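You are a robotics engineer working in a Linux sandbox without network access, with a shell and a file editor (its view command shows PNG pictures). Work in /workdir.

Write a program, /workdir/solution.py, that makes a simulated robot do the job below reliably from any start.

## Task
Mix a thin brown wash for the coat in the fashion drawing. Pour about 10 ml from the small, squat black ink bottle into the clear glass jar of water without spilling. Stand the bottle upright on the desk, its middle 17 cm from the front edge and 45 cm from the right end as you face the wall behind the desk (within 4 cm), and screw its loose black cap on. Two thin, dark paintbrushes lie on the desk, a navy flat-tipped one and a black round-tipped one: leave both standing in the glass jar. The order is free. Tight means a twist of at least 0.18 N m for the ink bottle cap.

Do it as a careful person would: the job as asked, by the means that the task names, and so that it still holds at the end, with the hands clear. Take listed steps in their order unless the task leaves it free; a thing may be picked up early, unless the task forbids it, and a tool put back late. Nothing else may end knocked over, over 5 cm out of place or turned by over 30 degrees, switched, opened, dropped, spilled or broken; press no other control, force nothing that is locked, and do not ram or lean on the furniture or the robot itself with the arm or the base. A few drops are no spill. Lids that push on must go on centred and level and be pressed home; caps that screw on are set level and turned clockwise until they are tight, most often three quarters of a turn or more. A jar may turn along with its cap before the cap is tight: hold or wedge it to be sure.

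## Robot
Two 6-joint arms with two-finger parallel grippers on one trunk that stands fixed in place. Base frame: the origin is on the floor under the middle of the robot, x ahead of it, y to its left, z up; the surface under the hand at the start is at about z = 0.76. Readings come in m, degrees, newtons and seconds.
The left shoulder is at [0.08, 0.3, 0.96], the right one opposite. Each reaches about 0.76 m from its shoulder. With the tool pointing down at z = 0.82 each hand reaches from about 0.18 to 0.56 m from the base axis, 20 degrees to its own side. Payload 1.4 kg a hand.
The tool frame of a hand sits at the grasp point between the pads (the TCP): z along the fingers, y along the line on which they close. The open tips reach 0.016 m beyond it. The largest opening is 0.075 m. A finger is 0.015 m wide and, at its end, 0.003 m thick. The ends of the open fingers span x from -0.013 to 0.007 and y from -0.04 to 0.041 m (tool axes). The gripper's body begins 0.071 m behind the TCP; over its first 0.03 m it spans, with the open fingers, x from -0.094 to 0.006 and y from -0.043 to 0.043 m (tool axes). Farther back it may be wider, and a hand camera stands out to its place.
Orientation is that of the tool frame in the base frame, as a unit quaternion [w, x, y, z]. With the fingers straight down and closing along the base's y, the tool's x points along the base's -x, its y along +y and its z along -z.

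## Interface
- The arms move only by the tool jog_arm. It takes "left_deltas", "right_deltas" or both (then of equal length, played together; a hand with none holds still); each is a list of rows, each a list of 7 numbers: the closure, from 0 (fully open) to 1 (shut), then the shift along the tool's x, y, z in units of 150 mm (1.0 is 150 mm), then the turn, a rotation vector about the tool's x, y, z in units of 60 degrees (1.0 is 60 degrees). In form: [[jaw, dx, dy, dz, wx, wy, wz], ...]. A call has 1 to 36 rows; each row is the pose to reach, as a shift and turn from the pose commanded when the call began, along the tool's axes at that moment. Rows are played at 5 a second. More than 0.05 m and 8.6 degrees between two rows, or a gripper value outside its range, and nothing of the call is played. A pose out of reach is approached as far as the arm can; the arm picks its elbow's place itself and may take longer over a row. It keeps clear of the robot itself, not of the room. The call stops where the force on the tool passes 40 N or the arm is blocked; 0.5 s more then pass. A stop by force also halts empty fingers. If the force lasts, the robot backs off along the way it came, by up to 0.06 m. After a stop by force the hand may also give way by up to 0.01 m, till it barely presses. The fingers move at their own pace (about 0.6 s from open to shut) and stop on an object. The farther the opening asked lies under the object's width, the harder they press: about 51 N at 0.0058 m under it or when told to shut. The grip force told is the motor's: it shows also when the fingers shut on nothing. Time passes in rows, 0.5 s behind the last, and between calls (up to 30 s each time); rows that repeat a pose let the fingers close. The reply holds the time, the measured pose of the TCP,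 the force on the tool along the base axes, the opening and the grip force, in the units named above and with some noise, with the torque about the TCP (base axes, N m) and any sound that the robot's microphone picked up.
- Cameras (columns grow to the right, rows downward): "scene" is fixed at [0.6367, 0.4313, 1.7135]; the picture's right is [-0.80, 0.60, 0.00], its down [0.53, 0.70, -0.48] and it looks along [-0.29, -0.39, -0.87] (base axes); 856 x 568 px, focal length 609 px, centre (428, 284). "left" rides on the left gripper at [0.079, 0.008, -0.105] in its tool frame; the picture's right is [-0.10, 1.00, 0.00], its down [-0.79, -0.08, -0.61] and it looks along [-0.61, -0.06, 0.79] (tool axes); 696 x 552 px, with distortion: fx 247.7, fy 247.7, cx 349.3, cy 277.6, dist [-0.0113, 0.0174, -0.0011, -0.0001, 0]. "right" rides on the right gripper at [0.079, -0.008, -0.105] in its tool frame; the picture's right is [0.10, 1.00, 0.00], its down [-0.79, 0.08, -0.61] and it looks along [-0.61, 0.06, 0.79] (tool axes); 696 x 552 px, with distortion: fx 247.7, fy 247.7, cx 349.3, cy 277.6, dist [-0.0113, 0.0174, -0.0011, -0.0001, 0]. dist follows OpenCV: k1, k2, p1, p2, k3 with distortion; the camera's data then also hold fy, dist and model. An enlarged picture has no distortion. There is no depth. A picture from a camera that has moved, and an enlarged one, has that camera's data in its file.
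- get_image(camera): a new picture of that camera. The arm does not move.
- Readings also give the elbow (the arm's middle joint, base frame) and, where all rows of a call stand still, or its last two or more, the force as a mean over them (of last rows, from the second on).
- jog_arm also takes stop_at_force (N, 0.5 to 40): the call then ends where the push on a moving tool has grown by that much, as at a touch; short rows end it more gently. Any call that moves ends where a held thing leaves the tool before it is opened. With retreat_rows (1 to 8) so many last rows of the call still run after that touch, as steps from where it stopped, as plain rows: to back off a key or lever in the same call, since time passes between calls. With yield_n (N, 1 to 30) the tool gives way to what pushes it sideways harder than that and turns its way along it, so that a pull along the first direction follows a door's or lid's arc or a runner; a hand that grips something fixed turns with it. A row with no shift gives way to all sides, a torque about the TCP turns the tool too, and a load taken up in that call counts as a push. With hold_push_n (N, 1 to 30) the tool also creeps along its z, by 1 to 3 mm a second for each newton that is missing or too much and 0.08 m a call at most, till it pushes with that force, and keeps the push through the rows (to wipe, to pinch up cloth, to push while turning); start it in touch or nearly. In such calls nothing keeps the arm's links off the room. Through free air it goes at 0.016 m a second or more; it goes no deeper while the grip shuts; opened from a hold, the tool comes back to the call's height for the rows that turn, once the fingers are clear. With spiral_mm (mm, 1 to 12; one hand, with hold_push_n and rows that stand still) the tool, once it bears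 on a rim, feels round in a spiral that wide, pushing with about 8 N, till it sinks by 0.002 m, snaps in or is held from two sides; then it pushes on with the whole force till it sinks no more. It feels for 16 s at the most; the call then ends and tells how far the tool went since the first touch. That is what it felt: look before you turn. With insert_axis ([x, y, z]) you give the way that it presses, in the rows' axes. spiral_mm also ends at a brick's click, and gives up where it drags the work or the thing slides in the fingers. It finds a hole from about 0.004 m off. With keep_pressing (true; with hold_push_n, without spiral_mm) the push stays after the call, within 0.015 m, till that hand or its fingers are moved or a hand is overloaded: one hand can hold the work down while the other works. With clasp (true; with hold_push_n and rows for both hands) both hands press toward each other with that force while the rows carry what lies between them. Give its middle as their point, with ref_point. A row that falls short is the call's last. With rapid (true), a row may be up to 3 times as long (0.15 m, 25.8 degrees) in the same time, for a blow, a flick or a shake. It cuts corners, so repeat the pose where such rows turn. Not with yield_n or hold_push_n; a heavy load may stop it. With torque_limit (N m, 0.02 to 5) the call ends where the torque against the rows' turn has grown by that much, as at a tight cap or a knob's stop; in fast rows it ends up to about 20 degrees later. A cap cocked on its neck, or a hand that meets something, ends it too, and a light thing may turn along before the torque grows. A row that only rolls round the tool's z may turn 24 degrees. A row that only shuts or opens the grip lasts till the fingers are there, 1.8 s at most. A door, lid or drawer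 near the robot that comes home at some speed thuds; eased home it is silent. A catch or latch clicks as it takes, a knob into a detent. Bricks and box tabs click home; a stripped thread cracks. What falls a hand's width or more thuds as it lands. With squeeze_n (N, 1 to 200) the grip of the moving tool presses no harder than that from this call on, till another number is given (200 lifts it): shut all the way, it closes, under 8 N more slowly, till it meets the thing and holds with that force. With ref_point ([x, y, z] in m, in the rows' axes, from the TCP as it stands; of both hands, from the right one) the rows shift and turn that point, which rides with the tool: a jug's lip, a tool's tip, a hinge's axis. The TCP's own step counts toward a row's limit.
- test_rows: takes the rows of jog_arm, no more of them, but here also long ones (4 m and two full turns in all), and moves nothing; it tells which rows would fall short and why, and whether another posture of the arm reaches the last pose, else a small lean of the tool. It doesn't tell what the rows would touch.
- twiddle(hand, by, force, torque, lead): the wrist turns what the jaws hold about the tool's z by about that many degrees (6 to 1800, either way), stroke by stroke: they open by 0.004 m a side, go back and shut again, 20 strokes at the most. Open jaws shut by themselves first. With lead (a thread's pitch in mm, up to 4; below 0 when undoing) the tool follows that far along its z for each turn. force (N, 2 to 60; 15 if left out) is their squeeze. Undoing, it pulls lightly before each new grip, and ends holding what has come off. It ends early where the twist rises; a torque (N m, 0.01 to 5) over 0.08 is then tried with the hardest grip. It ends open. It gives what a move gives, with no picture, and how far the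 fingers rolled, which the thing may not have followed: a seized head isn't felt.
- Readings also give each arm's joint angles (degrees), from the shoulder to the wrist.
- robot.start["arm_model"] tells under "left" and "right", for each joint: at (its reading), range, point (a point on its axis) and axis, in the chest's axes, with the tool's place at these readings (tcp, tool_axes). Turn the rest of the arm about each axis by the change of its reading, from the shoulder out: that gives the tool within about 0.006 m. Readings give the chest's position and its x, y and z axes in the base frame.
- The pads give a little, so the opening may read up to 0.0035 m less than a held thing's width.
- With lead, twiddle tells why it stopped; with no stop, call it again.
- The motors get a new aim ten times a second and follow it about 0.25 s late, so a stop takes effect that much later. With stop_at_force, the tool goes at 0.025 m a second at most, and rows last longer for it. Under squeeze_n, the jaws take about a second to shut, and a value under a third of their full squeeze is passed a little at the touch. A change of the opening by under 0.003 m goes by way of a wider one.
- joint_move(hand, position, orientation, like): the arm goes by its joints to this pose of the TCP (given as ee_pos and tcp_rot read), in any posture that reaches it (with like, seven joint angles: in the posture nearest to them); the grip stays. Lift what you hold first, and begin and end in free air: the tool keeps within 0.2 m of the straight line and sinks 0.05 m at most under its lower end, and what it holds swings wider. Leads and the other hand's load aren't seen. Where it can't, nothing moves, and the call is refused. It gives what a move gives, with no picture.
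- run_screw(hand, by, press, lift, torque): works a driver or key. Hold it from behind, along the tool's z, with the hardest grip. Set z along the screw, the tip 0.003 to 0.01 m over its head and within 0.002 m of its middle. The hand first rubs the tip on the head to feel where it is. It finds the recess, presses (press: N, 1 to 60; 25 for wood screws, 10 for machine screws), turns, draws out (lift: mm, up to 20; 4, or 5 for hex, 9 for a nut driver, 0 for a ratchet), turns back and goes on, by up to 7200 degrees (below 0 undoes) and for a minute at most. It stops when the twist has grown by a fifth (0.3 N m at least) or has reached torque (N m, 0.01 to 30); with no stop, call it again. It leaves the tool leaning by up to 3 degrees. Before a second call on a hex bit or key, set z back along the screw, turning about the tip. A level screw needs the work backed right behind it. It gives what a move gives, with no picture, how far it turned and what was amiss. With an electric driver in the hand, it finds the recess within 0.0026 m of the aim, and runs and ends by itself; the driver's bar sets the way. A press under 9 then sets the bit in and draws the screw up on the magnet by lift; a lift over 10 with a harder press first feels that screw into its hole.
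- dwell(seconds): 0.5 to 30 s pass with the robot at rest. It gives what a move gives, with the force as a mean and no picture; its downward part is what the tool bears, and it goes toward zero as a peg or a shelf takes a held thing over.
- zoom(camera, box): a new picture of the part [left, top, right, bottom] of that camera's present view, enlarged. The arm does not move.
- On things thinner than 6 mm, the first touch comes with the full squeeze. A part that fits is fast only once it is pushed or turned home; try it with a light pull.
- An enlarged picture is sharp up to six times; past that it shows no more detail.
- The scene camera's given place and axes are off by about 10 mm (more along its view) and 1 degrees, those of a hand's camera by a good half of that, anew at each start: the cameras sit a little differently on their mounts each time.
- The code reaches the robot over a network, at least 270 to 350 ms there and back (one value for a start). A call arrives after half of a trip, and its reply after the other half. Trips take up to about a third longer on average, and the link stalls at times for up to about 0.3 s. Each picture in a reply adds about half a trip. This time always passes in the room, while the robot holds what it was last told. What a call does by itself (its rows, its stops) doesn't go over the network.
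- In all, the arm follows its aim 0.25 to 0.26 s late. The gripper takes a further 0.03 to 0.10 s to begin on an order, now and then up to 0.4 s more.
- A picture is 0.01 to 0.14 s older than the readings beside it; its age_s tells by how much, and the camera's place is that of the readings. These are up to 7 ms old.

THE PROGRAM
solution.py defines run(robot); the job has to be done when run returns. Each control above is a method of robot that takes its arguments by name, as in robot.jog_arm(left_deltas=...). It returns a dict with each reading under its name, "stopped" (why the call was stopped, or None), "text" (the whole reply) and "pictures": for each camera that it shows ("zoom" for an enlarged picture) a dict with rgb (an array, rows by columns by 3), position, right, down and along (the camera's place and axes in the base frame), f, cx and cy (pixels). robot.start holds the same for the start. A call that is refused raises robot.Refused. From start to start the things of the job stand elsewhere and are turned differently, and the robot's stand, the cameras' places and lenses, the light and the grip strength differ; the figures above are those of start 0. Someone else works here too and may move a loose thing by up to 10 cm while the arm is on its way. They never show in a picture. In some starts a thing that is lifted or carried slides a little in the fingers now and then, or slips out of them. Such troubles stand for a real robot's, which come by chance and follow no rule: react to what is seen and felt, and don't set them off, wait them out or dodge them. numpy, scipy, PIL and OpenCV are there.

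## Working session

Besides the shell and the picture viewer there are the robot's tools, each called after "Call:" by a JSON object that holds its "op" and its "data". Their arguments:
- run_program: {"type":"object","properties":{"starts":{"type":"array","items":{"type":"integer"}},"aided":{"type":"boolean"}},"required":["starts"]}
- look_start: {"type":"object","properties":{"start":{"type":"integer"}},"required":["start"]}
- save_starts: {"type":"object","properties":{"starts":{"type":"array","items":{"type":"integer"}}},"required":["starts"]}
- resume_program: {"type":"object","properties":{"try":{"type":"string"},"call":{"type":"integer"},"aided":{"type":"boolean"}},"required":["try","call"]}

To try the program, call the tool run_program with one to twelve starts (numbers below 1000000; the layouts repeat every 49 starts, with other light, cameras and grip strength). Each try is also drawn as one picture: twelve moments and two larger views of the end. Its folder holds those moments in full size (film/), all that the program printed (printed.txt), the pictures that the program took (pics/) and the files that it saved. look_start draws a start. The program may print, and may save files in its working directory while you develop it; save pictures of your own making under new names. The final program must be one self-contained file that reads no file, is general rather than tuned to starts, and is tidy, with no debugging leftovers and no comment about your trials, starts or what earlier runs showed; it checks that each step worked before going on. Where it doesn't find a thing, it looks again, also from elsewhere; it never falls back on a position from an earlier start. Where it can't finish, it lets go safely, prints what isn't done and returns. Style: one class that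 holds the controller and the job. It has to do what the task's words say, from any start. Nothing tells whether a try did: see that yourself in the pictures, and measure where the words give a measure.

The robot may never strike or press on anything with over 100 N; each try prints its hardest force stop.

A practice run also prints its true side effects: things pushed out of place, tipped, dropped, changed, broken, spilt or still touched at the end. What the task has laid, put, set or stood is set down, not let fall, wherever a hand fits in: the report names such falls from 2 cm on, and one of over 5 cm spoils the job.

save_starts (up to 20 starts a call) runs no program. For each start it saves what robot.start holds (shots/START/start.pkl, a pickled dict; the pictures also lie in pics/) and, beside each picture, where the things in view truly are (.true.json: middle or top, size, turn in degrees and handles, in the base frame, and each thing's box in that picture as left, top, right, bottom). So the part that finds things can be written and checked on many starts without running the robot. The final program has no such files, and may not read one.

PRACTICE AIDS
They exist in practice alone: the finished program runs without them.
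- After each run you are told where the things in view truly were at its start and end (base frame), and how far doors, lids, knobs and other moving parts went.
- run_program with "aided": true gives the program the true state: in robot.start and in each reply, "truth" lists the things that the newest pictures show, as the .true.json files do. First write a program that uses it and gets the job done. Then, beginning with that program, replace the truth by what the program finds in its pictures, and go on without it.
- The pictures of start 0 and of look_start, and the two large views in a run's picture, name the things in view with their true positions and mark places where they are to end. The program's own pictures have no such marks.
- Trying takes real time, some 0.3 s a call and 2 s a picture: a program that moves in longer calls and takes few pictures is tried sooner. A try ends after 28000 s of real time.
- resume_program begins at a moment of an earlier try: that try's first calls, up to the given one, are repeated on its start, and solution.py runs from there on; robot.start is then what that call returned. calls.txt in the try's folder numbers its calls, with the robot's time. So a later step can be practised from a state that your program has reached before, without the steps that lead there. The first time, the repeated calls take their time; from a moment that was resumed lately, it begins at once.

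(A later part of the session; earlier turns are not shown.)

```bash
cd /workdir && cat src/10_head* src/20_geom* src/50_control*
```

```text
"""Mix an ink wash: pour the ink, cap the bottle and stand it at its place, stand two brushes in the jar.

The arms' readings are off by degrees, so the job begins with a survey: the hand cameras are located against
the grain of the desk as the scene camera sees it, which calibrates all cameras and both arms in one frame.
Lengths are in metres, angles in degrees, poses are 4 x 4 matrices in the base frame.
"""
from itertools import islice, product
from types import SimpleNamespace

import cv2
import numpy as np
from scipy import ndimage
from scipy.optimize import least_squares
from scipy.spatial.distance import cdist
from scipy.spatial.transform import Rotation

EX, EY, EZ = np.eye(3)
DESK = 0.76

# The robot.
SIDE = {'left': 1, 'right': -1}
OTHER = {'left': 'right', 'right': 'left'}
LINKS = (((0.02, 0, 0), EY), ((0, 0, 0.264), EY), ((-0.06, 0, 0.245), EY), ((0, 0, 0.074), EX), ((0, 0, 0.1663), EZ))
JOINT_AXES = (2, 1, 1, 1, 0, 2)
TCP_OFFSET = 0.044
LIMITS = np.array([[-120, 120], [-88, 118], [20, 175], [-88, 88], [-88, 88], [-118, 118]], float)
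FRICTION = np.array([0.15, 0.6, 0.43, 0.32, 0.28, 0.3])      # how far a joint rests short of its aim
STIFFNESS = np.radians([80, 80, 80, 10, 10, 10])             # N m per degree
SAG = np.array([0, 0.07, 0.05, 0.5, 0.3, 0])                 # unread bending per N m of gravity
PLAY = np.array([0, 0.05, 0.0, 0.12, 0.04, 0])               # unread play that gravity takes up
MASSES = ((1, (0, 0, 0.13), 1.2), (2, (-0.05, 0, 0.125), 0.8), (3, (0, 0, 0.05), 0.4), (4, (0, 0, 0.03), 0.35),
          (5, (0, 0, -0.09), 0.6))
OPEN = 0.075
TIP, PAD = 0.016, np.array([-0.002, 0, 0.007])                # the fingers' end, and the middle of their pads
FINGER_TIPS = np.array([[0.006, -0.039, 0.0155], [0.006, 0.039, 0.0155]])
# Usual errors of an arm: joint zeros, turn and shift of its camera, turn and shift of its foot (degrees, mm).
ERROR_MEAN = np.r_[0, -0.1, -0.2, np.zeros(10), -0.9, 0, 0, 0, -2.5]
ERROR_SPREAD = np.r_[0.35, 0.35, 0.55, 2.8, 2, 2, 0.5, 0.5, 0.5, 5, 5, 9, 0.2, 0.3, 0.2, 12, 2, 3]
SLACK = 0.14                                                 # unread play of the first joint

# The room: boxes in the desk's frame that the arms keep out of (lamps, tall things at the back, wall, trolley).
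KEEP_OUT = (((0.24, 0.1, 1.215), (2, 0.53, 3)), ((0.24, 1.5, 1.1), (2, 3, 3)), ((0.52, -2, 0), (2, 3, DESK + 0.11)),
            ((0.39, -2, 0), (2, 0.35, DESK + 0.07)), ((0.64, -2, 0), (2, 3, 3)), ((0.1, -2, 0), (2, -0.03, DESK + 0.12)))

# The things. Turned shapes are (radius, height) from the bottom up; the bottle's is its black part above the label.
BOTTLE = np.array([(0, 24), (22.7, 24), (22.7, 27), (21.5, 30), (18.5, 33.5), (14, 36.3), (10.5, 37.5), (10.5, 48),
                   (0, 48)]) / 1000
CAPPED = np.r_[BOTTLE[:6], np.array([(13.3, 36.6), (13.3, 49.3), (12.6, 50), (0, 50)]) / 1000]
CAP = np.array([(0, 0), (12.6, 0), (13.3, 0.7), (13.3, 12), (0, 12)]) / 1000
JAR_RADIUS, JAR_HEIGHT, JAR_MOUTH, JAR_FLOOR, WATER_RADIUS = 0.04, 0.108, 0.031, 0.007, 0.0375
SURFACE = np.array([(0, -0.0001), (WATER_RADIUS, -0.0001), (WATER_RADIUS, 0), (0, 0)])
# From the tip of the bristles: where the ferrule begins, where the dark handle begins and ends, the whole length.
BRUSHES = {'black brush': (0.012, 0.043, 0.16, 0.16), 'navy brush': (0.01, 0.045, 0.192, 0.201)}
BRUSH_RADIUS = 0.0023
BOTTLE_WIDTH, BOTTLE_HEIGHT, CAPPED_HEIGHT, LIP = 0.0454, 0.048, 0.05, np.array([-0.0095, 0, 0.048])
CAP_WIDTH, CAP_HEIGHT, BITE = 0.0266, 0.012, 0.0105          # the fingers reach so far down the cap's side
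POSTS = {'jar': (0.042, DESK + 0.11), 'bottle': (0.024, DESK + 0.051), 'cap': (0.014, DESK + 0.012)}
WIDTHS = {'bottle': BOTTLE_WIDTH, 'cap': CAP_WIDTH, **{name: 2 * BRUSH_RADIUS for name in BRUSHES}}
SQUEEZES = {'bottle': 55, 'cap': 45, **dict.fromkeys(BRUSHES, 35)}
WEIGHTS = {'bottle': 0.9}
CLEARANCE = 0.017                                            # the fingers open by so much more than a thing's width
# Balls (place along the thing's axis, radius) that cover a thing in the hand.
COVERS = {'bottle': np.array([(0.022, 0.032)]), 'cap': np.array([(0.006, 0.015)]),
          **{name: np.c_[np.linspace(0, sizes[3], 15), np.full(15, 0.004)] for name, sizes in BRUSHES.items()}}
HIGH_FLOOR, LOW_FLOOR = DESK + 0.13, DESK + 0.008    # how low the arms go before and after the things are known

# The job.
GOAL = np.array([0.17, 0.45, DESK])                  # the bottle's place in the desk's frame
POUR_TILT = 90.5                                     # at which about 10 ml have left the bottle
THROW = 0.005                                        # the lip stays short of the jar's middle, as the stream falls forward
TIGHT = 0.35                                         # N m, with a margin for the wrist's friction
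THREAD = 400                                         # more than the cap turns from the neck to its seat
DRAG = 0.08                                          # how far a cap out of reach is drawn at a time
STROKE = 14                                          # how far the cap can be turned either way beside a second hand
HEADINGS = np.arange(-180, 180, 15.0)
PATIENCE = 2800                                      # seconds after which nothing is tried anew


# ---------------------------------------------------------------- geometry

def unit(v):
    v = np.asarray(v, float)
    return v / np.linalg.norm(v, axis=-1, keepdims=True)


def rot(axis, angle):
    """Rotation matrices about one axis, for any array of angles."""
    k = np.cross(np.eye(3), unit(axis))
    a = np.radians(np.asarray(angle, float))[..., None, None]
    return np.eye(3) + np.sin(a) * k + (1 - np.cos(a)) * (k @ k)


def turn_of(R):
    return np.degrees(Rotation.from_matrix(R).as_rotvec())


def turned(vector):
    return Rotation.from_rotvec(np.radians(vector)).as_matrix()


def pose(R=np.eye(3), p=np.zeros(3)):
    R, p = np.asarray(R, float), np.asarray(p, float)
    T = np.zeros(np.broadcast_shapes(R.shape[:-2], p.shape[:-1]) + (4, 4))
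    T[..., :3, :3], T[..., :3, 3], T[..., 3, 3] = R, p, 1
    return T


def inv(T):
    Rt = np.swapaxes(T[..., :3, :3], -1, -2)
    return pose(Rt, -(Rt @ T[..., :3, 3:])[..., 0])


def apply(T, points):
    """Carries a point, or rows of points, by one pose or by many."""
    points = np.asarray(points, float)
    if points.ndim == 1:
        return T[..., :3, :3] @ points + T[..., :3, 3]
    return points @ np.swapaxes(T[..., :3, :3], -1, -2) + T[..., None, :3, 3]


def shifted(T, step):
    return pose(p=step) @ T


def pivot(R, point):
    return pose(p=point) @ pose(R) @ pose(p=-np.asarray(point, float))


def between(A, B, n):
    """n + 1 poses from A to B, on a straight line."""
    t = np.linspace(0, 1, n + 1)[:, None]
    return pose(turned(t * turn_of(B[:3, :3] @ A[:3, :3].T)) @ A[:3, :3], A[:3, 3] + t * (B[:3, 3] - A[:3, 3]))


def leaning(heading, lean):
    """Tool axes with the fingers down, closing level, and leaning toward a heading, the camera behind them."""
    return rot(EZ, heading) @ rot(EY, 180 - np.asarray(lean, float))


def heading_of(v):
    return np.degrees(np.arctan2(v[..., 1], v[..., 0]))


def wrap(angle):
    return (angle + 180) % 360 - 180


def grid(*axes):
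    return [a.ravel() for a in np.meshgrid(*axes, indexing='ij')]


def on_desk(xy, height=0.0):
    xy = np.asarray(xy, float)[..., :2]
    return np.concatenate([xy, np.full(xy.shape[:-1] + (1,), DESK + height)], -1)


# ---------------------------------------------------------------- the arms

def shoulder(hand):
    return np.array([0.06, 0.3 * SIDE[hand], 0.96])


def chain(hand, q):
    """The frames of the six joints and of the TCP."""
    q = np.asarray(q, float)
    frames = [pose(rot(EZ, q[..., 0]), shoulder(hand))]
    for j, (offset, axis) in enumerate(LINKS):
        frames.append(frames[-1] @ pose(rot(axis, q[..., j + 1]), offset))
    return frames + [frames[-1] @ pose(p=TCP_OFFSET * EX)]


def forward(hand, q):
    return chain(hand, q)[-1]


def inverse(hand, T):
    """Joint angles, elbow up, for poses of the TCP; NaN where the arm is too short."""
    R = T[..., :3, :3]
    w = T[..., :3, 3] - TCP_OFFSET * R[..., 0] - LINKS[4][0][2] * R[..., 2] - shoulder(hand)
    q1 = heading_of(w)
    L = rot(EZ, -q1) @ R
    q5 = -np.degrees(np.arcsin(np.clip(L[..., 1, 2], -1, 1)))
    pitch = np.arctan2(L[..., 0, 2], L[..., 2, 2])
    q6 = heading_of((rot(EX, -q5) @ rot(EY, -np.degrees(pitch)) @ L)[..., 0])
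    r = np.hypot(w[..., 0], w[..., 1]) - LINKS[0][0][0] - LINKS[3][0][2] * np.sin(pitch)
    h = w[..., 2] - LINKS[3][0][2] * np.cos(pitch)
    a, b = LINKS[1][0][2], np.linalg.norm(LINKS[2][0])
    c = (r * r + h * h - a * a - b * b) / (2 * a * b)
    bend = np.arccos(np.where(np.abs(c) <= 1, c, np.nan))
    q2 = np.degrees(np.arctan2(r, h) - np.arctan2(b * np.sin(bend), a + b * c))
    q3 = np.degrees(bend + np.arctan2(-LINKS[2][0][0], LINKS[2][0][2]))
    return np.stack([q1, q2, q3, wrap(np.degrees(pitch) - q2 - q3), q5, q6], -1)


def joint_room(q):
    """Degrees left to the nearest joint end."""
    return np.nan_to_num(np.minimum(q - LIMITS[:, 0], LIMITS[:, 1] - q).min(-1), nan=-99)


def sag(hand, q):
    """The bending under the arm's own weight that the joint readings miss."""
    frames = chain(hand, q)
    torque = np.zeros(np.shape(q))
    for link, centre, mass in MASSES:
        point = apply(frames[link], centre)
        for j in range(1, link + 1):
            moment = np.cross(point - frames[j][..., :3, 3], -9.81 * mass * EZ)
            torque[..., j] += (moment * frames[j][..., :3, JOINT_AXES[j]]).sum(-1)
    return SAG * torque + PLAY * np.tanh(torque / 0.02)


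def bending(hand, q):
    """How far each joint must be led for the TCP to press down with one newton."""
    frames = chain(hand, q)
    return np.stack([(np.cross(frames[-1][..., :3, 3] - frame[..., :3, 3], -EZ) * frame[..., :3, axis]).sum(-1)
                     for frame, axis in zip(frames, JOINT_AXES)], -1) / STIFFNESS


def camera_mount(hand):
    along = unit([-0.6096, -0.0597 * SIDE[hand], 0.7905])
    right = np.array([-0.0975 * SIDE[hand], 0.9952, 0])
    right = unit(right - along * (along @ right))
    return pose(np.c_[right, np.cross(along, right), along], (0.0793, 0.0078 * SIDE[hand], -0.105))


def finger_points(opening):
    """Points all over the two wedge-shaped fingers, in the tool frame."""
    points = []
    for z in (0.016, 0.009, 0.0, -0.01, -0.024, -0.038, -0.054):
        back = np.interp(z, (-0.054, -0.038, 0.016), (-0.096, -0.058, -0.007))
        thick = np.interp(z, (-0.052, -0.01, 0.016), (0.027, 0.0065, 0.003))
        for x in np.linspace(back, 0.006, 2 + int((0.006 - back) / 0.016)):
            points += [(x, s * (opening / 2 + t), z) for s in (-1, 1) for t in (0, thick)]
    return np.array(points)


def hand_balls(hand, opening):
    """The hand as balls (x, y, z, radius) in the tool frame: fingers, body, motor and camera."""
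    fingers = finger_points(opening)
    balls = [(x, y, -0.077, 0.013) for x in np.linspace(-0.088, -0.003, 5) for y in np.linspace(-0.034, 0.034, 4)]
    balls += [(x, s * (opening / 2 + 0.02), -0.063, 0.01) for x in np.linspace(-0.09, 0, 5) for s in (-1, 1)]
    balls += [(-0.044, 0, z, 0.032) for z in (-0.11, -0.135, -0.16)] + [(-0.084, 0, -0.098, 0.018)]
    balls += [(x, 0.004 * SIDE[hand], -0.124, 0.009) for x in np.linspace(-0.005, 0.065, 6)]
    balls += [(0.0865, (0.008 + y) * SIDE[hand], -0.123, 0.0165) for y in (-0.005, 0.005)]
    return np.r_[np.c_[fingers, np.zeros(len(fingers))], balls]


ARM_BALLS = ((4, (-0.035, 0, 0), 0.04), (4, (-0.072, 0, 0), 0.04), (3, (0, 0, 0), 0.05), (3, (0, 0, 0.035), 0.045),
             (2, (-0.06, 0, 0.19), 0.04), (2, (-0.06, 0, 0.14), 0.04), (2, (-0.06, 0, 0.09), 0.042),
             (2, (-0.05, 0, 0.04), 0.05), (2, (0, 0, 0), 0.055))


def post_distance(points, centre, radius, top):
    """Distance to an upright cylinder that stands on the desk."""
    out = np.hypot(points[..., 0] - centre[0], points[..., 1] - centre[1]) - radius
    up = points[..., 2] - top
    return np.hypot(np.maximum(out, 0), np.maximum(up, 0)) + np.minimum(np.maximum(out, up), 0)


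def box_distance(points, low, high):
    d = np.maximum(np.asarray(low) - points, points - np.asarray(high))
    return np.linalg.norm(np.maximum(d, 0), axis=-1) + np.minimum(d.max(-1), 0)


def cap_at(top, heading=0.0):
    """The frame of a cap with its opening down."""
    return pose(leaning(heading, 0), top)


def placings(spots):
    """The motions that carry a thing from the origin to each spot, turned by each of the headings."""
    return pose(rot(EZ, HEADINGS), spots[:, None] * (1, 1, 0)).reshape(-1, 4, 4)


def pinches(point, R):
    """Tool poses with these axes that put the fingers' lowest corners on either side of a point."""
    corner = np.clip(-4 * R[..., 2, :1], -1, 1) * 0.006 * EX + TIP * EZ
    return pose(R, point - (R @ corner[..., None])[..., 0])


def between_pads(T):
    """A turned thing's pose in the tool frame, once the pads have centred it and set it across their line."""
    z = unit(T[:3, 2] * (1, 0, 1))
    return pose(np.c_[np.cross(EY, z), EY, z], T[:3, 3] * (1, 0, 1))


def tilt_of(T):
    """How far a frame's z is off the vertical, up or down."""
    return np.degrees(np.arccos(np.minimum(np.abs(T[..., 2, 2]), 1)))


def backed(T, back, up=0.0):
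    """A tool pose drawn back along its fingers, and raised."""
    return shifted(T @ pose(p=-back * EZ), up * EZ)


def around(point, radius):
    return point + radius * np.r_[np.eye(3), -np.eye(3)]


def hover(T):
    """Where a hand waits before it closes in on the desk."""
    return backed(T, 0.04, 0.02)


def lifted(T):
    """Where a hand is with a thing just off the desk."""
    return backed(T, 0.016, 0.016)


def aside(T):
    """Where a leaning hand waits to slide in level with the desk."""
    return shifted(T, 0.012 * EZ - 0.075 * unit(T[..., :3, 2] * (1, 1, 0)))


class InkWash:
    """The controller and the job."""

    def __init__(self, robot):
        self.robot = robot
        self.now = robot.start
        self.errors = {hand: ERROR_MEAN.copy() for hand in SIDE}
        self.aim = {hand: self.joints(hand) for hand in SIDE}
        self.press = {hand: 0.0 for hand in SIDE}
        self.command = dict(self.aim)                        # the aim and the lead for the press together
        self.adrift = {hand: True for hand in SIDE}          # whether the command is only guessed
        self.slack = {hand: 0.0 for hand in SIDE}
        self.jaw = {hand: OPEN for hand in SIDE}
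        self.held = {hand: None for hand in SIDE}            # a thing's name and its pose in the tool frame
        self.random = np.random.default_rng(0)
        self.lenses = robot.start['pictures']
        self.scene = make_view(self.lenses['scene']).T
        self.plan = make_plan((0.1, -0.66), (0.88, 0.66), 0.001)
        self.reference = None
        self.fixes = []                                      # where hand cameras were located against the desk
< truncated lines 336-359 >
... s = self.now[hand + '_joint angles'], SIDE[hand]
        q = np.array([-s * j[0], j[1], j[3], j[4], -s * (j[5] - 90), -s * j[6]])
        p = forward(hand, q + np.r_[np.zeros((1, 6)), 0.01 * np.eye(6)])[:, :3, 3]
        J = (p[1:] - p[0]).T / 0.01
        return q + J.T @ np.linalg.solve(J @ J.T + 0.003 ** 2 * np.eye(3), self.now[hand + '_ee_pos'] - p[0])

    def opening(self, hand):
        return self.now[hand + '_opening']

    @staticmethod
    def foot(hand, errors):
        return pose(p=errors[15:] / 1000) @ pivot(turned(errors[12:15]), shoulder(hand))

    def true_chain(self, hand, q, errors=None, slack=None):
        errors = self.errors[hand] if errors is None else errors
        slack = self.slack[hand] if slack is None else slack
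        q = q + errors[:6] + sag(hand, q) + np.multiply.outer(slack, np.eye(6)[0])
        foot = self.foot(hand, errors)
        return [foot @ frame for frame in chain(hand, q)]

    def tcp(self, hand):
        return self.true_chain(hand, self.joints(hand))[-1]

    def mount(self, hand, errors=None):
        errors = self.errors[hand] if errors is None else errors
        return camera_mount(hand) @ pose(turned(errors[6:9]), errors[9:12] / 1000)

    def camera(self, hand):
        return self.tcp(hand) @ self.mount(hand)

    def solve(self, hand, T):
        """The joint readings at which the TCP truly is at T."""
        q = inverse(hand, inv(self.foot(hand, self.errors[hand])) @ T)
        return q - self.errors[hand][:6] - sag(hand, q) - self.slack[hand] * np.eye(6)[0]

    # ------------------------------------------------------------ free room

    def load(self, hand, loaded=True):
        """What a hand carries, as balls in the tool frame."""
        if not (loaded and self.held[hand]):
            return np.zeros((0, 4))
        balls = COVERS[self.held[hand].name]
        return np.c_[apply(self.held[hand].T, balls[:, :1] * EZ), balls[:, 1]]

    def balls(self, hand, q, opening=None, loaded=True):
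        """Centres and radii of balls that cover an arm, its hand and its load."""
        frames = self.true_chain(hand, q)
        own = np.r_[self.load(hand, loaded), hand_balls(hand, self.opening(hand) if opening is None else opening)]
        arm = np.stack([apply(frames[link], centre) for link, centre, _ in ARM_BALLS], -2)
        return (np.concatenate([apply(frames[-1], own[:, :3]), arm], -2),
                np.r_[own[:, 3], [radius for _, _, radius in ARM_BALLS]])

    def room(self, hand, q, opening=None, ignore=(), loaded=True, other=None):
        """The least distance from an arm to anything, for each set of joint angles. The 'other' arm and posts
        may be ignored by name, the 'desk' as far as fingers and load are concerned, and 'fingers' among themselves."""
        q = np.atleast_2d(q)
        result = np.full(len(q), -1.0)
        others, other_radii = self.balls(OTHER[hand], self.joints(OTHER[hand]) if other is None else other, None, loaded)
        for chunk in np.array_split(np.nonzero(joint_room(q) > 0)[0], 1 + len(q) // 400):
            if not len(chunk):
                continue
            p, radius = self.balls(hand, q[chunk], opening, loaded)
            d = np.minimum(box_distance(p, (-0.11, -0.41, 0.82), (0.125, 0.41, 0.9)) - 0.01,
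                           post_distance(p, (0, 0), 0.04, 2.0))
            d = np.minimum(d, post_distance(p, (0, 0), 0.1, 0.9))
            elbow = chain(hand, q[chunk])[2][:, None, :3, 3] - shoulder(hand)
            own = p[:, :-len(ARM_BALLS)] - shoulder(hand)
            share = np.clip((own * elbow).sum(-1) / (elbow * elbow).sum(-1), -0.3, 1)[..., None]
            d[:, :-len(ARM_BALLS)] = np.minimum(d[:, :-len(ARM_BALLS)], np.linalg.norm(own - share * elbow, axis=-1) - 0.065)
            high = ('desk' in ignore) * (len(self.load(hand, loaded)) + len(finger_points(0)))
            d[:, high:] = np.minimum(d[:, high:], p[:, high:, 2] - self.floor)
            if self.desk is not None:
                local = apply(inv(self.desk), p)
                for box in KEEP_OUT:
                    d = np.minimum(d, box_distance(local, *box))
            for name, post in self.posts.items():
                if name not in ignore:
                    d = np.minimum(d, post_distance(p, *post))
            d = (d - radius).min(-1)
            if 'other' not in ignore:
                sizes = radius[:, None] + other_radii
                sizes[sizes == 0] -= 'fingers' in ignore
                for k in np.nonzero(box_distance(p, others.min(0), others.max(0)).min(-1) < 0.13)[0]:
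                    d[k] = min(d[k], (cdist(p[k], others) - sizes).min() - 0.005)
            result[chunk] = d
        return result

    @staticmethod
    def joint_line(a, b):
        return np.linspace(a, b, 2 + int(np.abs(b - a).max() / 1.5))

    def line(self, hand, A, B):
        steps = max(np.linalg.norm(B[:3, 3] - A[:3, 3]) / 0.005, np.linalg.norm(turn_of(B[:3, :3] @ A[:3, :3].T)) / 2)
        return self.solve(hand, between(A, B, 1 + int(steps)))

    def level_line(self, hand, a, b):
        """A straight line between two sets of joint angles, turning about the vertical the way the joints would."""
        poses = self.true_chain(hand, self.joint_line(a, b))[-1]
        swing = wrap(np.diff(heading_of(poses[:, :3, 1]))).sum()
        middle = pose(rot(EZ, swing / 2) @ poses[0, :3, :3], poses[[0, -1], :3, 3].mean(0))
        return np.r_[self.line(hand, poses[0], middle), self.line(hand, middle, poses[-1])]

    def leeway(self, hand, path):
        """The least room along a path, apart from its ends, near which it may come as close as they are."""
        if joint_room(path).min() <= 0 or np.abs(np.diff(path, axis=0)).max() > 12:
            return -1.0
        room = self.room(hand, path)
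        run = np.r_[0, np.cumsum(np.linalg.norm(np.diff(forward(hand, path)[:, :3, 3], axis=0), axis=1))]
        need = np.minimum(room[0] + 0.15 * run, room[-1] + 0.15 * (run[-1] - run)) - 0.002
        return room[room < need].min(initial=1.0)

    def route(self, hand, goal, level=False):
        """A free path to the goal's joint angles: low with a load, else above the jar's height if it can be.
        A level one turns the load only about the vertical."""
        begin = self.joints(hand)
        A, B = self.true_chain(hand, begin)[-1], self.true_chain(hand, goal)[-1]

        def join(stops):
            return np.concatenate([self.level_line(hand, a, b) if level else self.joint_line(a, b)
                                   for a, b in zip(stops, stops[1:])])

        def raised(T, q, height, inward):
            to_foot = unit((shoulder(hand) - T[:3, 3]) * (1, 1, 0))
            for more in (0, 0.03, 0.06):
                up = self.solve(hand, shifted(T, max(height - T[2, 3], 0) * EZ + (inward + more) * to_foot))
                if joint_room(up) > 1:
                    return up
            return q

        def options():
            low = self.held[hand] or np.linalg.norm(B[:2, 3] - A[:2, 3]) < 0.08
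            for height in DESK + np.array([0, 7, 10, 13, 17, 21, 25] if low else [17, 21, 25, 13, 9, 0]) / 100:
                for inward in (0, 0.04):
                    yield [raised(A, begin, height, inward), raised(B, goal, height, inward)]
            for _ in range(400):
                height, inward = DESK + self.random.uniform(0.03, 0.24, 2), self.random.uniform(0, 0.08, 2)
                first, last = raised(A, begin, height[0], inward[0]), raised(B, goal, height[1], inward[1])
                if level:
                    halfway = self.true_chain(hand, (first + last) / 2)[-1]
                    R = rot(EZ, heading_of(halfway[:3, 1]) - heading_of(A[:3, 1])) @ A[:3, :3]
                    middle = self.solve(hand, pose(R, halfway[:3, 3] + self.random.normal(0, (0.08, 0.08, 0.03))))
                else:
                    middle = (first + last) / 2 + self.random.normal(0, (15, 15, 15, 25, 20, 30))
                if joint_room(middle) > 0:
                    yield [first, middle, last]

        margin, most, best = 0.012 if self.held[hand] else 0.025, 0.004, None
        for k, stops in enumerate(options()):
            path = join([begin, *stops, goal])
            leeway = self.leeway(hand, path)
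            if leeway > most:
                most, best = leeway, path
            if best is not None and most >= margin * min(1, 30 / (k + 16)):
                break
        return best

    # ------------------------------------------------------------ moving

    def send(self, hand, aims, jaws=None, press=None, **options):
        """Plays joint angles as rows. The soft joints are led on by what a load, or pressing down, bends them."""
        aims = np.array(aims)
        jaws = np.full(len(aims), self.jaw[hand]) if jaws is None else jaws
        forces = np.linspace(self.press[hand], self.press[hand] if press is None else press, len(aims) + 1)[1:]
        weight = WEIGHTS.get(self.held[hand].name, 0) if self.held[hand] else 0
        commands = aims + (forces[:, None] - weight) * bending(hand, aims)
        steps = inv(forward(hand, self.command[hand])) @ forward(hand, commands)
        rows = np.c_[1 - np.clip(jaws, 0, OPEN) / OPEN, steps[:, :3, 3] / 0.15, turn_of(steps[:, :3, :3]) / 60]
        before = self.joints(hand)
        reply = self.call('jog_arm', **{hand + '_deltas': rows.tolist()}, **options)
        self.jaw[hand], self.press[hand], self.aim[hand], self.command[hand] = jaws[-1], forces[-1], aims[-1], commands[-1]
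        for step in np.diff(np.r_[before[0], aims[2:-4, 0], self.joints(hand)[0]]):
            self.slack[hand] = float(np.clip(self.slack[hand] - step, -SLACK, SLACK))
        self.adrift[hand] = bool(reply['stopped']) or np.abs(self.lead(hand)).max() > 4 + forces[-1] / 3
        if self.adrift[hand]:
            self.aim[hand] = self.joints(hand)
        return reply

    def lead(self, hand):
        """How far the joints' aim is ahead of them."""
        return self.aim[hand] - self.joints(hand)

    def anchor(self, hand):
        """Makes the commanded pose known again, by commanding the present one outright."""
        q = self.joints(hand)
        T = forward(hand, q)
        x, y, z, w = Rotation.from_matrix(T[:3, :3]).as_quat()
        try:
            self.call('joint_move', hand=hand, position=T[:3, 3].tolist(), orientation=[w, x, y, z])
        except self.robot.Refused:
            pass
        self.aim[hand], self.command[hand], self.press[hand], self.adrift[hand] = q, q, 0.0, False

    def follow(self, hand, path, speed=1.0, **options):
        """Runs along a path of joint angles, easing in and out and leading each joint by its friction."""
        if self.adrift[hand]:
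            self.anchor(hand)
        T = forward(hand, path)
        run = np.maximum(np.linalg.norm(np.diff(T[:, :3, 3], axis=0), axis=1) / 0.032,
                         np.linalg.norm(turn_of(T[1:, :3, :3] @ inv(T[:-1])[:, :3, :3]), axis=1) / 6.5)
        run = np.r_[0, np.cumsum(np.maximum(run, np.abs(np.diff(path, axis=0)).max(1) / 8) + 1e-6)] / speed
        count = int(np.ceil(run[-1])) + 2
        pace = np.minimum(np.minimum(np.arange(1, count + 1), np.arange(count, 0, -1)) / 2.0, 1)
        marks = np.cumsum(pace) / pace.sum() * run[-1]
        stops = np.stack([np.interp(marks, run, path[:, j]) for j in range(6)], -1)
        lead, last, aims = self.lead(hand), path[0].copy(), []
        for q in stops:
            moved = np.abs(q - last) > 0.08
            way = np.sign(q - last)
            kept = np.clip(lead * way, 0.5 * FRICTION, 1.3 * FRICTION)
            lead = np.where(moved, way * np.where(lead * way > 0, kept, 0.75 * FRICTION), lead)
            last = np.where(moved, q, last)
            aims.append(np.clip(q + lead, LIMITS[:, 0] - 3, LIMITS[:, 1]))
        for part in np.array_split(np.array(aims), 1 + (len(aims) - 1) // 36):
            reply = self.send(hand, part, **options)
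            if self.adrift[hand]:
                return reply['stopped'] or 'it fell short'
        return None

    def settle(self, hand, T, tolerance=0.0008, point=np.zeros(3)):
        """Creeps against the joints' friction till a point of the tool is where the pose T has it."""
        for _ in range(7):
            q = self.joints(hand)
            true = self.true_chain(hand, q + np.r_[np.zeros((1, 6)), 0.01 * np.eye(6)])[-1]
            miss = apply(T, point) - apply(true[0], point)
            twist = turn_of(T[:3, :3] @ true[0, :3, :3].T)
            if np.linalg.norm(miss) < tolerance and np.linalg.norm(twist) < 1000 * tolerance:
                break
            J = np.c_[(apply(true[1:], point) - apply(true[0], point)) * 1000,
                      turn_of(true[1:, :3, :3] @ true[0, :3, :3].T) * 0.7].T / 0.01
            lead = self.lead(hand)
            cost = np.full(6, 0.3)
            for _ in range(3):
                step = np.linalg.solve(J.T @ J + np.diag(cost), J.T @ np.r_[miss * 1000, twist * 0.7])
                cost = np.where(step * lead < 0, np.maximum(cost, 2.5), cost)
            way = np.sign(step)
            lead = np.where(np.abs(step) > 0.04, way * np.maximum(lead * way + 0.03, 0.7 * FRICTION) + step, lead)
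            lead = np.clip(lead, -1.5 - 2 * FRICTION, 1.5 + 2 * FRICTION)
            if self.send(hand, [np.clip(q + lead, LIMITS[:, 0] - 3, LIMITS[:, 1])])['stopped']:
                break
        return np.linalg.norm(apply(T, point) - apply(self.tcp(hand), point))

    def travel(self, hand, goal, level=False, speed=1.0):
        """Goes through free room to joint angles or to a pose."""
        goal = self.solve(hand, goal) if np.ndim(goal) == 2 else goal
        path = self.route(hand, goal, level) if joint_room(goal) > 0 else None
        if path is None:
            raise RuntimeError(f'the {hand} hand finds no free way')
        stopped = self.follow(hand, path, speed)
        if stopped:
            raise RuntimeError(f'the {hand} hand was stopped: {stopped}')

    def slide(self, hand, T, speed=0.4, tolerance=None, point=np.zeros(3), **options):
        """Goes straight to a pose nearby; tells why it was stopped, if it was."""
        path = self.line(hand, self.tcp(hand), T)
        if np.isnan(path).any():
            goal = self.solve(hand, T)
            if np.isnan(goal).any():
                raise RuntimeError(f'the {hand} hand cannot reach that far')
            path = self.joint_line(self.joints(hand), goal)
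        stopped = self.follow(hand, np.clip(path, LIMITS[:, 0] - 3, LIMITS[:, 1]), speed, **options)
        if tolerance and not stopped:
            self.settle(hand, T, tolerance, point)
        return stopped

    def grip(self, hand, opening, force=200, rows=3):
        """Opens or shuts the fingers where they are; gives the opening reached."""
        self.send(hand, [self.aim[hand]] * rows, np.full(rows, opening), squeeze_n=force)
        return self.opening(hand)
```

```bash
cd /workdir && sed -n 1,50p src/50_control.py; cat src/70_handle.py
```

```text
class InkWash:
    """The controller and the job."""

    def __init__(self, robot):
        self.robot = robot
        self.now = robot.start
        self.errors = {hand: ERROR_MEAN.copy() for hand in SIDE}
        self.aim = {hand: self.joints(hand) for hand in SIDE}
        self.press = {hand: 0.0 for hand in SIDE}
        self.command = dict(self.aim)                        # the aim and the lead for the press together
        self.adrift = {hand: True for hand in SIDE}          # whether the command is only guessed
        self.slack = {hand: 0.0 for hand in SIDE}
        self.jaw = {hand: OPEN for hand in SIDE}
        self.held = {hand: None for hand in SIDE}            # a thing's name and its pose in the tool frame
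        self.random = np.random.default_rng(0)
        self.lenses = robot.start['pictures']
        self.scene = make_view(self.lenses['scene']).T
        self.plan = make_plan((0.1, -0.66), (0.88, 0.66), 0.001)
        self.reference = None
        self.fixes = []                                      # where hand cameras were located against the desk
        self.tips = {}
        self.desk = None
        self.posts = {}                                      # upright obstacles: centre, radius, top
        self.floor = HIGH_FLOOR
        self.where = {}                                      # the poses of the things on the desk
        self.level = None                                    # the height of the water's surface
        self.standing = {}                                   # the poses of the brushes in the jar, from its foot
        self.gaps = None                                     # the distance to clutter, on the grid
        self.done = set()
        self.pours = 0
        self.turned = 0                                      # how far the cap has been screwed on
        self.troubled = False

    # ------------------------------------------------------------ where the arms are

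    def call(self, name, **arguments):
        reply = getattr(self.robot, name)(**arguments)
        if 'left_ee_pos' in reply:
            self.now = reply
        return reply

    def joints(self, hand):
        """The joint readings, sharpened with the finer reading of the TCP."""
        j, s = self.now[hand + '_joint angles'], SIDE[hand]
        q = np.array([-s * j[0], j[1], j[3], j[4], -s * (j[5] - 90), -s * j[6]])
        p = forward(hand, q + np.r_[np.zeros((1, 6)), 0.01 * np.eye(6)])[:, :3, 3]
        J = (p[1:] - p[0]).T / 0.01
        return q + J.T @ np.linalg.solve(J @ J.T + 0.003 ** 2 * np.eye(3), self.now[hand + '_ee_pos'] - p[0])

    # ------------------------------------------------------------ keeping track of the things

    def note(self, name, T):
        """Records where a thing stands or lies; None takes it off the desk."""
        self.where.pop(name, None)
        self.posts.pop(name, None)
        if T is not None:
            self.where[name] = T
            if name in POSTS:
                self.posts[name] = (T[:3, 3], *POSTS[name])
        for brush, stand in self.standing.items() if name == 'jar' and T is not None else ():
            for k, point in enumerate(apply(T @ stand, np.linspace(0.12, BRUSHES[brush][3], 5)[:, None] * EZ)):
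                self.posts[brush, k] = (point, 0.007, point[2])

    def place(self, name):
        """Where a thing is; the desk is searched again if that is not known."""
        if name not in self.where:
            self.look_around()
        if name not in self.where:
            raise RuntimeError(f'the {name} is not to be seen')
        return self.where[name][:3, 3]

    def shape(self, name):
        if name in BRUSHES:
            return rod(*BRUSHES[name][1:3])
        return CAP if name == 'cap' else CAPPED if 'cap on' in self.done else BOTTLE

    def take_stock(self, views):
        """Finds the things that the job still needs, and maps the clutter around them."""
        self.where.clear()
        water = find_jar(views, search_plan(self.desk, 0.002), self.level)
        if water is not None:
            self.level = self.level or water[2]
            self.note('jar', pose(p=on_desk(water)))
        hiding = [(self.place('jar'), JAR_RADIUS + 0.003, self.level + 0.003)] if 'jar' in self.where else []
        bottle = find_bottle(views, search_plan(self.desk, 0.002), self.shape('bottle'), hiding)
        if bottle is not None:
            self.note('bottle', pose(p=bottle))
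            hiding.append(self.posts['bottle'])
        if 'cap on' not in self.done:
            self.note('cap', find_cap(views, search_plan(self.desk, 0.001), hiding))
        lying_about = [name for name in BRUSHES if f'{name} in the jar' not in self.done]
        for name, T in find_brushes(views, search_plan(self.desk, 0.001, depth=0.44), lying_about, hiding).items():
            self.note(name, T)
        bare, known = from_above(views, self.plan, 0.004, ('desk',), hiding)
        x, y, _ = np.moveaxis(apply(inv(self.desk), self.plan.points), -1, 0)
        clutter = ndimage.binary_opening((bare < 0.5) & known)
        for centre, radius, _ in self.posts.values():
            clutter &= np.linalg.norm(self.plan.points - centre, axis=-1) > 1.2 * radius
        self.gaps = ndimage.distance_transform_edt(~clutter & (x > 0) & (y > 0)).astype(np.float32) * self.plan.step
        self.floor = LOW_FLOOR

    def look_around(self):
        """Searches the desk with all three cameras."""
        for hand in SIDE:
            self.park(hand)
        self.floor = HIGH_FLOOR
        views = self.scene_tiles()
        for hand in SIDE:
            views += self.tour(hand, 5)
            self.park(hand)
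        self.take_stock(views)

    def observe(self, hand, point, taken=()):
        """A free hand's picture of a point from above, from another side than those taken; as a list, which is
        empty if the hand cannot get there."""
        n = 3000
        R = leaning(self.random.uniform(-180, 180, n), self.random.uniform(-20, 50, n))
        sight = unit(np.c_[self.random.normal(0, 0.45, (n, 2)), -np.ones(n)])
        cameras = point - sight * self.random.uniform(0.2, 0.3, (n, 1))
        poses = pose(R, cameras - R @ self.mount(hand)[:3, 3])
        seen = apply(inv(poses @ self.mount(hand)), point)
        centred = (np.abs(seen[:, 0]) < 0.7 * seen[:, 2]) & (np.abs(seen[:, 1] / seen[:, 2] + 0.45) < 0.25)
        centres, radii = self.balls(OTHER[hand], self.joints(OTHER[hand]), loaded=False)
        free = (np.linalg.norm(np.cross(centres - point, sight[centred, None]), axis=-1) - radii).min(1)
        score = self.ease(hand, poses[centred, None], least=0.03) + 2 * np.minimum(free / 0.06, 1)
        for view in taken:
            score += 3 * np.minimum(np.linalg.norm(sight[centred] - unit(point - view.T[:3, 3]), axis=1), 0.6)
        if not len(score) or score.max() < -9:
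            return []
        self.travel(hand, poses[centred][np.argmax(score)])
        self.call('dwell', seconds=0.5)
        return [self.look(hand)]

    def surface(self):
        return on_desk(self.place('jar'), self.level - DESK)

    def jar_pictures(self, helper):
        """Ever more pictures of the jar: the scene camera's, unless an arm is in its way, then a free hand's."""
        rim = self.surface() + WATER_RADIUS * rot(EZ, HEADINGS)[..., 0]
        view = self.zoom('scene', self.scene, around(self.surface(), 0.15), 140)
        views = [view] if view is not None and shown(view, rim).mean() > 0.7 else []
        if views:
            yield views
        for _ in range(2):
            views += self.observe(helper, self.surface(), views) or [self.look(OTHER[helper])]
            self.park(helper)
            yield views

    def jar_in_place(self, helper):
        """Looks whether the jar still stands where it did; if it has been moved, its new place is noted."""
        before = self.surface()
        for views in self.jar_pictures(helper):
            water = find_jar(views, search_plan(self.desk, 0.002, before), self.level, [before])
            if water is not None and np.linalg.norm((water - before)[:2]) < 0.006:
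                return True
            if water is not None and len(views) > 1:
                self.note('jar', pose(p=on_desk(water)))
                return False
        raise RuntimeError('the jar is not where it was')

    def close_up(self, hand, name, T, spread, reach=0.006):
        """A thing's pose as a hand's camera shows it enlarged; None if it is not about there."""
        balls = COVERS[name]
        corners = np.concatenate([around(apply(T, along * EZ), radius + 0.015) for along, radius in balls])
        view = self.zoom(hand, self.camera(hand), corners, 116)
        if view is None:
            return None
        T, support = fit_shape([view], T, self.shape(name), spread, reach, least=0.25)
        return T if support > 0.35 else None

    def recheck(self, hand, name):
        """Measures a thing on the desk anew from close by."""
        before = self.where[name]
        T = self.close_up(hand, name, before, (3, 0, 0, 0, 4, 1) if name in BRUSHES else (0, 0, 0, 5, 5, 1.5))
        if T is None or np.linalg.norm((T - before)[:3, 3]) > 0.012:
            raise RuntimeError(f'the {name} is not where it was')
        self.note(name, T)

    # ------------------------------------------------------------ choosing poses

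    def ease(self, hand, poses, opening=None, ignore=(), least=0.002, **options):
        """How comfortably an arm takes every pose of each row, up to 2; far below zero where it cannot."""
        q = self.solve(hand, poses)
        joints = joint_room(q).min(1)
        room, good = np.full(len(q), -1.0), joints > 2
        if good.any():
            each = self.room(hand, q[good].reshape(-1, 6), opening, ignore, **options)
            room[good] = each.reshape(good.sum(), -1).min(1)
        return np.where(room > least, np.minimum(joints / 15, 1) + np.minimum(room / (least + 0.023), 1), -99)

    def gap(self, points, ignore=()):
        """The free room on the desk around points."""
        gap = sample(self.gaps, cells(self.plan, points))
        for name, (centre, radius, _) in self.posts.items():
            if name not in ignore:
                gap = np.minimum(gap, np.linalg.norm((points - centre)[..., :2], axis=-1) - radius)
        return gap

    def grasps(self, name, leans):
        """Tool poses for taking a thing off the desk, from all sides."""
        place, T = self.place(name), self.where[name]
        if name in BRUSHES:
            back, lean, along = grid((0, 180), leans, np.linspace(0.08, BRUSHES[name][2] - 0.014, 5))
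            return pinches(on_desk(apply(T, along[:, None] * EZ), 0.0003), leaning(heading_of(T[:3, 2]) + back, lean))
        R = leaning(*grid(np.arange(-180, 180, 5), leans))
        return pinches(on_desk(place, 0.003), R) if name == 'cap' else pose(R, on_desk(place, 0.018) - R @ PAD)

    def best_grasp(self, hand, name, poses):
        """The score of the best grasp, and that grasp; fingers that would come down on clutter count against it."""
        opening = WIDTHS[name] + CLEARANCE
        points = apply(poses, finger_points(opening))
        low = points[..., 2] < DESK + 0.011
        crowded = (low * np.clip(1 - self.gap(points, [name]) / 0.003, 0, 1)).sum(1) / np.maximum(low.sum(1), 1)
        score = self.ease(hand, np.stack([poses, hover(poses)], 1), opening, ('desk', 'other', name))
        score -= 4 * crowded * (name not in BRUSHES)
        return score.max(), poses[np.argmax(score)]

    def best_stand(self, hand, held, spots, bonus):
        """The score of the best way to put a thing down, and the tool's pose for it. The bonus rates each spot
        with the thing turned by each of the headings; other free spots are second best, the nearer the better."""
        others = self.free_spots(held.name)
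        bonus = np.concatenate([np.broadcast_to(b.reshape(len(b), -1), (len(b), len(HEADINGS))).ravel()
                                for b in (bonus - bonus.max(), -5 - 8 * cdist(others, spots).min(1))])
        poses = placings(np.r_[spots, others]) @ held.rest @ inv(held.T)
        gap = self.gap(apply(poses @ held.T, COVERS[held.name][:, :1] * EZ), [held.name]) - COVERS[held.name][:, 1]
        rough = np.where(gap.min(1) > 0.002, np.minimum(joint_room(self.solve(hand, poses)) / 15, 1) + bonus, -99)
        rough[joint_room(self.solve(hand, hover(poses))) < 2] = -99
        best = np.argsort(-rough)[:400]
        score = self.ease(hand, np.stack([poses[best], hover(poses[best])], 1), WIDTHS[held.name] + 0.02,
                          ('desk', 'other', held.name), loaded=False)
        score += np.where(rough[best] > -50, bonus[best] + np.minimum(gap[best].min(1) / 0.02, 1), -99)
        return score.max(), poses[best[np.argmax(score)]]

    def free_spots(self, name):
        """Spots on the desk with room for a thing, on a grid through the bottle's goal."""
        local = GOAL + np.stack(grid(np.arange(-5, 12), np.arange(-20, 40), [0]), -1) * 0.02
        spots = apply(self.desk, local)
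        reach = cdist(spots[:, :2], [shoulder(hand)[:2] for hand in SIDE]).min(1)
        return spots[(self.gap(spots, [name]) > 0.035) & (reach < 0.6)]

    def sweeps(self, hand, spots):
        """For a hand that turns a cap over each spot: the heading to begin at, and how far it can turn from there."""
        headings = heading_of(spots - shoulder(hand))[:, None] + np.arange(105, -106, -15)
        poses = pose(leaning(headings, 0 * headings), spots[:, None] + 0.058 * EZ).reshape(-1, 4, 4)
        free = self.ease(hand, np.stack([poses, shifted(poses, 0.09 * EZ)], 1), 0.045, ('bottle', 'cap', 'other'),
                         0.012, loaded=False).reshape(headings.shape) > 0
        runs = free.astype(int)
        for k in range(runs.shape[1] - 2, -1, -1):
            runs[:, k] *= 1 + runs[:, k + 1]
        return headings[np.arange(len(spots)), runs.argmax(1)], 15.0 * (runs.max(1) - 1)

    def working_spots(self, hand, name):
        """Spots where a hand can work on a thing from above, and how good they are."""
        spots = self.free_spots(name)
        reach = np.linalg.norm((spots - shoulder(hand))[:, :2], axis=1)
        spots, reach = spots[reach < 0.5], reach[reach < 0.5]
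        bonus = self.sweeps(hand, spots)[1] / 70 - 5 * np.abs(reach - 0.37) if len(spots) else reach
        for other in {'bottle', 'cap'} & set(self.where) - {name}:
            bonus += 10 * np.minimum(np.linalg.norm(spots - self.place(other), axis=1) - 0.16, 0)
        return spots[bonus > 1], bonus[bonus > 1]

    # ------------------------------------------------------------ taking and leaving

    @staticmethod
    def grasped(name, T, tool, rest=None):
        """The record of a thing in the hand: its pose in the tool frame, and how it would rest at the origin."""
        held = between_pads(inv(tool) @ T)
        if rest is None:
            x = unit(np.cross(tool[:3, 1], T[:3, 2]))
            rest = pose(np.c_[x, np.cross(T[:3, 2], x), T[:3, 2]], T[2, 3] * EZ)
        return SimpleNamespace(name=name, T=held, reached=WIDTHS[name], rest=rest)

    def shut(self, hand, name, width):
        """Shuts the fingers on a thing of a known width."""
        reached = self.grip(hand, 0, SQUEEZES[name], 7)
        if not max(width - 0.005, 0.0008) < reached < width + 0.003:
            self.grip(hand, min(width + 0.012, OPEN))
            raise RuntimeError(f'the {hand} hand has missed the {name}')

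    def hold(self, hand, name, T, rest=None):
        """Takes hold of a thing at T; rest is its pose on the desk, if it is not lying there now."""
        self.shut(hand, name, WIDTHS[name])
        self.held[hand] = self.grasped(name, T, self.tcp(hand), rest)
        self.held[hand].reached = self.opening(hand)

    def holding(self, hand):
        """Whether a hand still has what it took."""
        if self.held[hand] and self.opening(hand) < max(0.4 * self.held[hand].reached, self.held[hand].reached - 0.008):
            self.held[hand] = None
        return self.held[hand] is not None

    def check_hold(self, hand):
        name = self.held[hand].name
        if not self.holding(hand):
            raise RuntimeError(f'the {name} has slipped out of the {hand} hand')

    def measure_held(self, hand):
        """Sees how far the bottle or the cap has slid between the fingers; tells whether it showed."""
        self.check_hold(hand)
        held = self.held[hand]
        if held.name in BRUSHES:
            return False
        T = self.close_up(hand, held.name, self.tcp(hand) @ held.T, (0.3, 0.3, 0, 4, 0.5, 4), 0.008)
        if T is not None:
            held.T = pose(held.T[:3, :3], apply(inv(self.tcp(hand)), T[:3, 3]))
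        return T is not None

    def approach(self, hand, name, grasp, opening, wait=None):
        """Brings a hand near a thing on the desk and looks again; gives the grasp as the thing then lies."""
        relative, wait = inv(self.where[name]) @ grasp, hover(grasp) if wait is None else wait
        self.jaw[hand] = opening
        self.travel(hand, wait)
        self.settle(hand, wait, 0.003)
        self.look(hand)
        self.recheck(hand, name)
        return self.where[name] @ relative

    def close_in(self, hand, name, grasp, opening):
        """Brings the open fingers to either side of a thing on the desk."""
        relative = inv(self.where[name]) @ grasp
        self.shift(hand, shifted(self.approach(hand, name, grasp, opening), 0.004 * EZ), tolerance=0.0012)
        if name not in BRUSHES:
            self.recheck(hand, name)
        self.shift(hand, self.where[name] @ relative, 0.15, tolerance=0.0008, point=TIP * EZ)

    def pick(self, hand, name, grasp):
        """Takes a thing off the desk; gives its pose in the tool frame as it was before the lift."""
        self.park(OTHER[hand])
        self.jar_in_place(OTHER[hand])
        self.close_in(hand, name, grasp, WIDTHS[name] + CLEARANCE)
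        self.hold(hand, name, self.where[name])
        self.note(name, None)
        self.measure_held(hand)
        seat = self.held[hand].T
        self.shift(hand, lifted(self.tcp(hand)), 0.3)
        self.check_hold(hand)
        return seat

    def put(self, hand, spots, bonus):
        """Sets what a hand holds down on the best of the spots, or near them, and draws the hand back."""
        held = self.held[hand]
        score, T = self.best_stand(hand, held, spots, bonus)
        if score < -50:
            raise RuntimeError(f'the {hand} hand finds no place for the {held.name}')
        self.travel(hand, lifted(T), level=held.name == 'bottle', speed=0.7)
        before = held.T
        self.measure_held(hand)
        T = T @ before @ inv(held.T)
        self.shift(hand, shifted(T, 0.005 * EZ), 0.3, tolerance=0.0015)
        self.shift(hand, shifted(T, -0.001 * EZ), 0.1)
        self.bear_down(hand, 4)
        self.bear_down(hand, 0.5)
        self.check_hold(hand)
        rest = self.tcp(hand) @ held.T
        self.let_go(hand)
        self.note(held.name, shifted(pose(rot(EZ, heading_of(rest[:3, 1]) - heading_of(held.rest[:3, 1]))) @ held.rest,
                                     rest[:3, 3] * (1, 1, 0)))
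        self.shift(hand, hover(self.tcp(hand)))
        self.recheck(hand, held.name)

    def carry(self, name, spots, bonus):
        """Brings a thing to the best of the spots that a hand can take it to, or nearer to them."""
        if not len(spots):
            raise RuntimeError(f'there is no free place for the {name}')
        plans = [(-99, None, None)]
        for hand, lean in product(SIDE, (0, 15, 30, 42, 49, 54)):
            score, grasp = self.best_grasp(hand, name, self.grasps(name, [lean]))
            if score > -9:
                score += self.best_stand(hand, self.grasped(name, self.where[name], grasp), spots, bonus)[0]
                plans.append((score - lean / 100, hand, grasp))
        score, hand, grasp = max(plans, key=lambda plan: plan[0])
        if score < -50:
            raise RuntimeError(f'the {name} cannot be brought to its place')
        self.pick(hand, name, grasp)
        self.put(hand, spots, bonus)

    def bear_down(self, hand, force):
        """Changes the force with which a hand presses down; it eases off where it has got to."""
        aim = self.aim[hand] if force > self.press[hand] else self.joints(hand)
        self.send(hand, [aim] * (3 + int(abs(force - self.press[hand]) / 4)), press=force)

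    def let_go(self, hand):
        self.grip(hand, WIDTHS[self.held[hand].name] + 0.02, rows=4)
        self.held[hand] = None
        if self.press[hand]:
            self.bear_down(hand, 0)

    def shift(self, hand, T, speed=0.4, **options):
        stopped = self.slide(hand, T, speed, **options)
        if stopped:
            raise RuntimeError(f'the {hand} hand was stopped: {stopped}')
```

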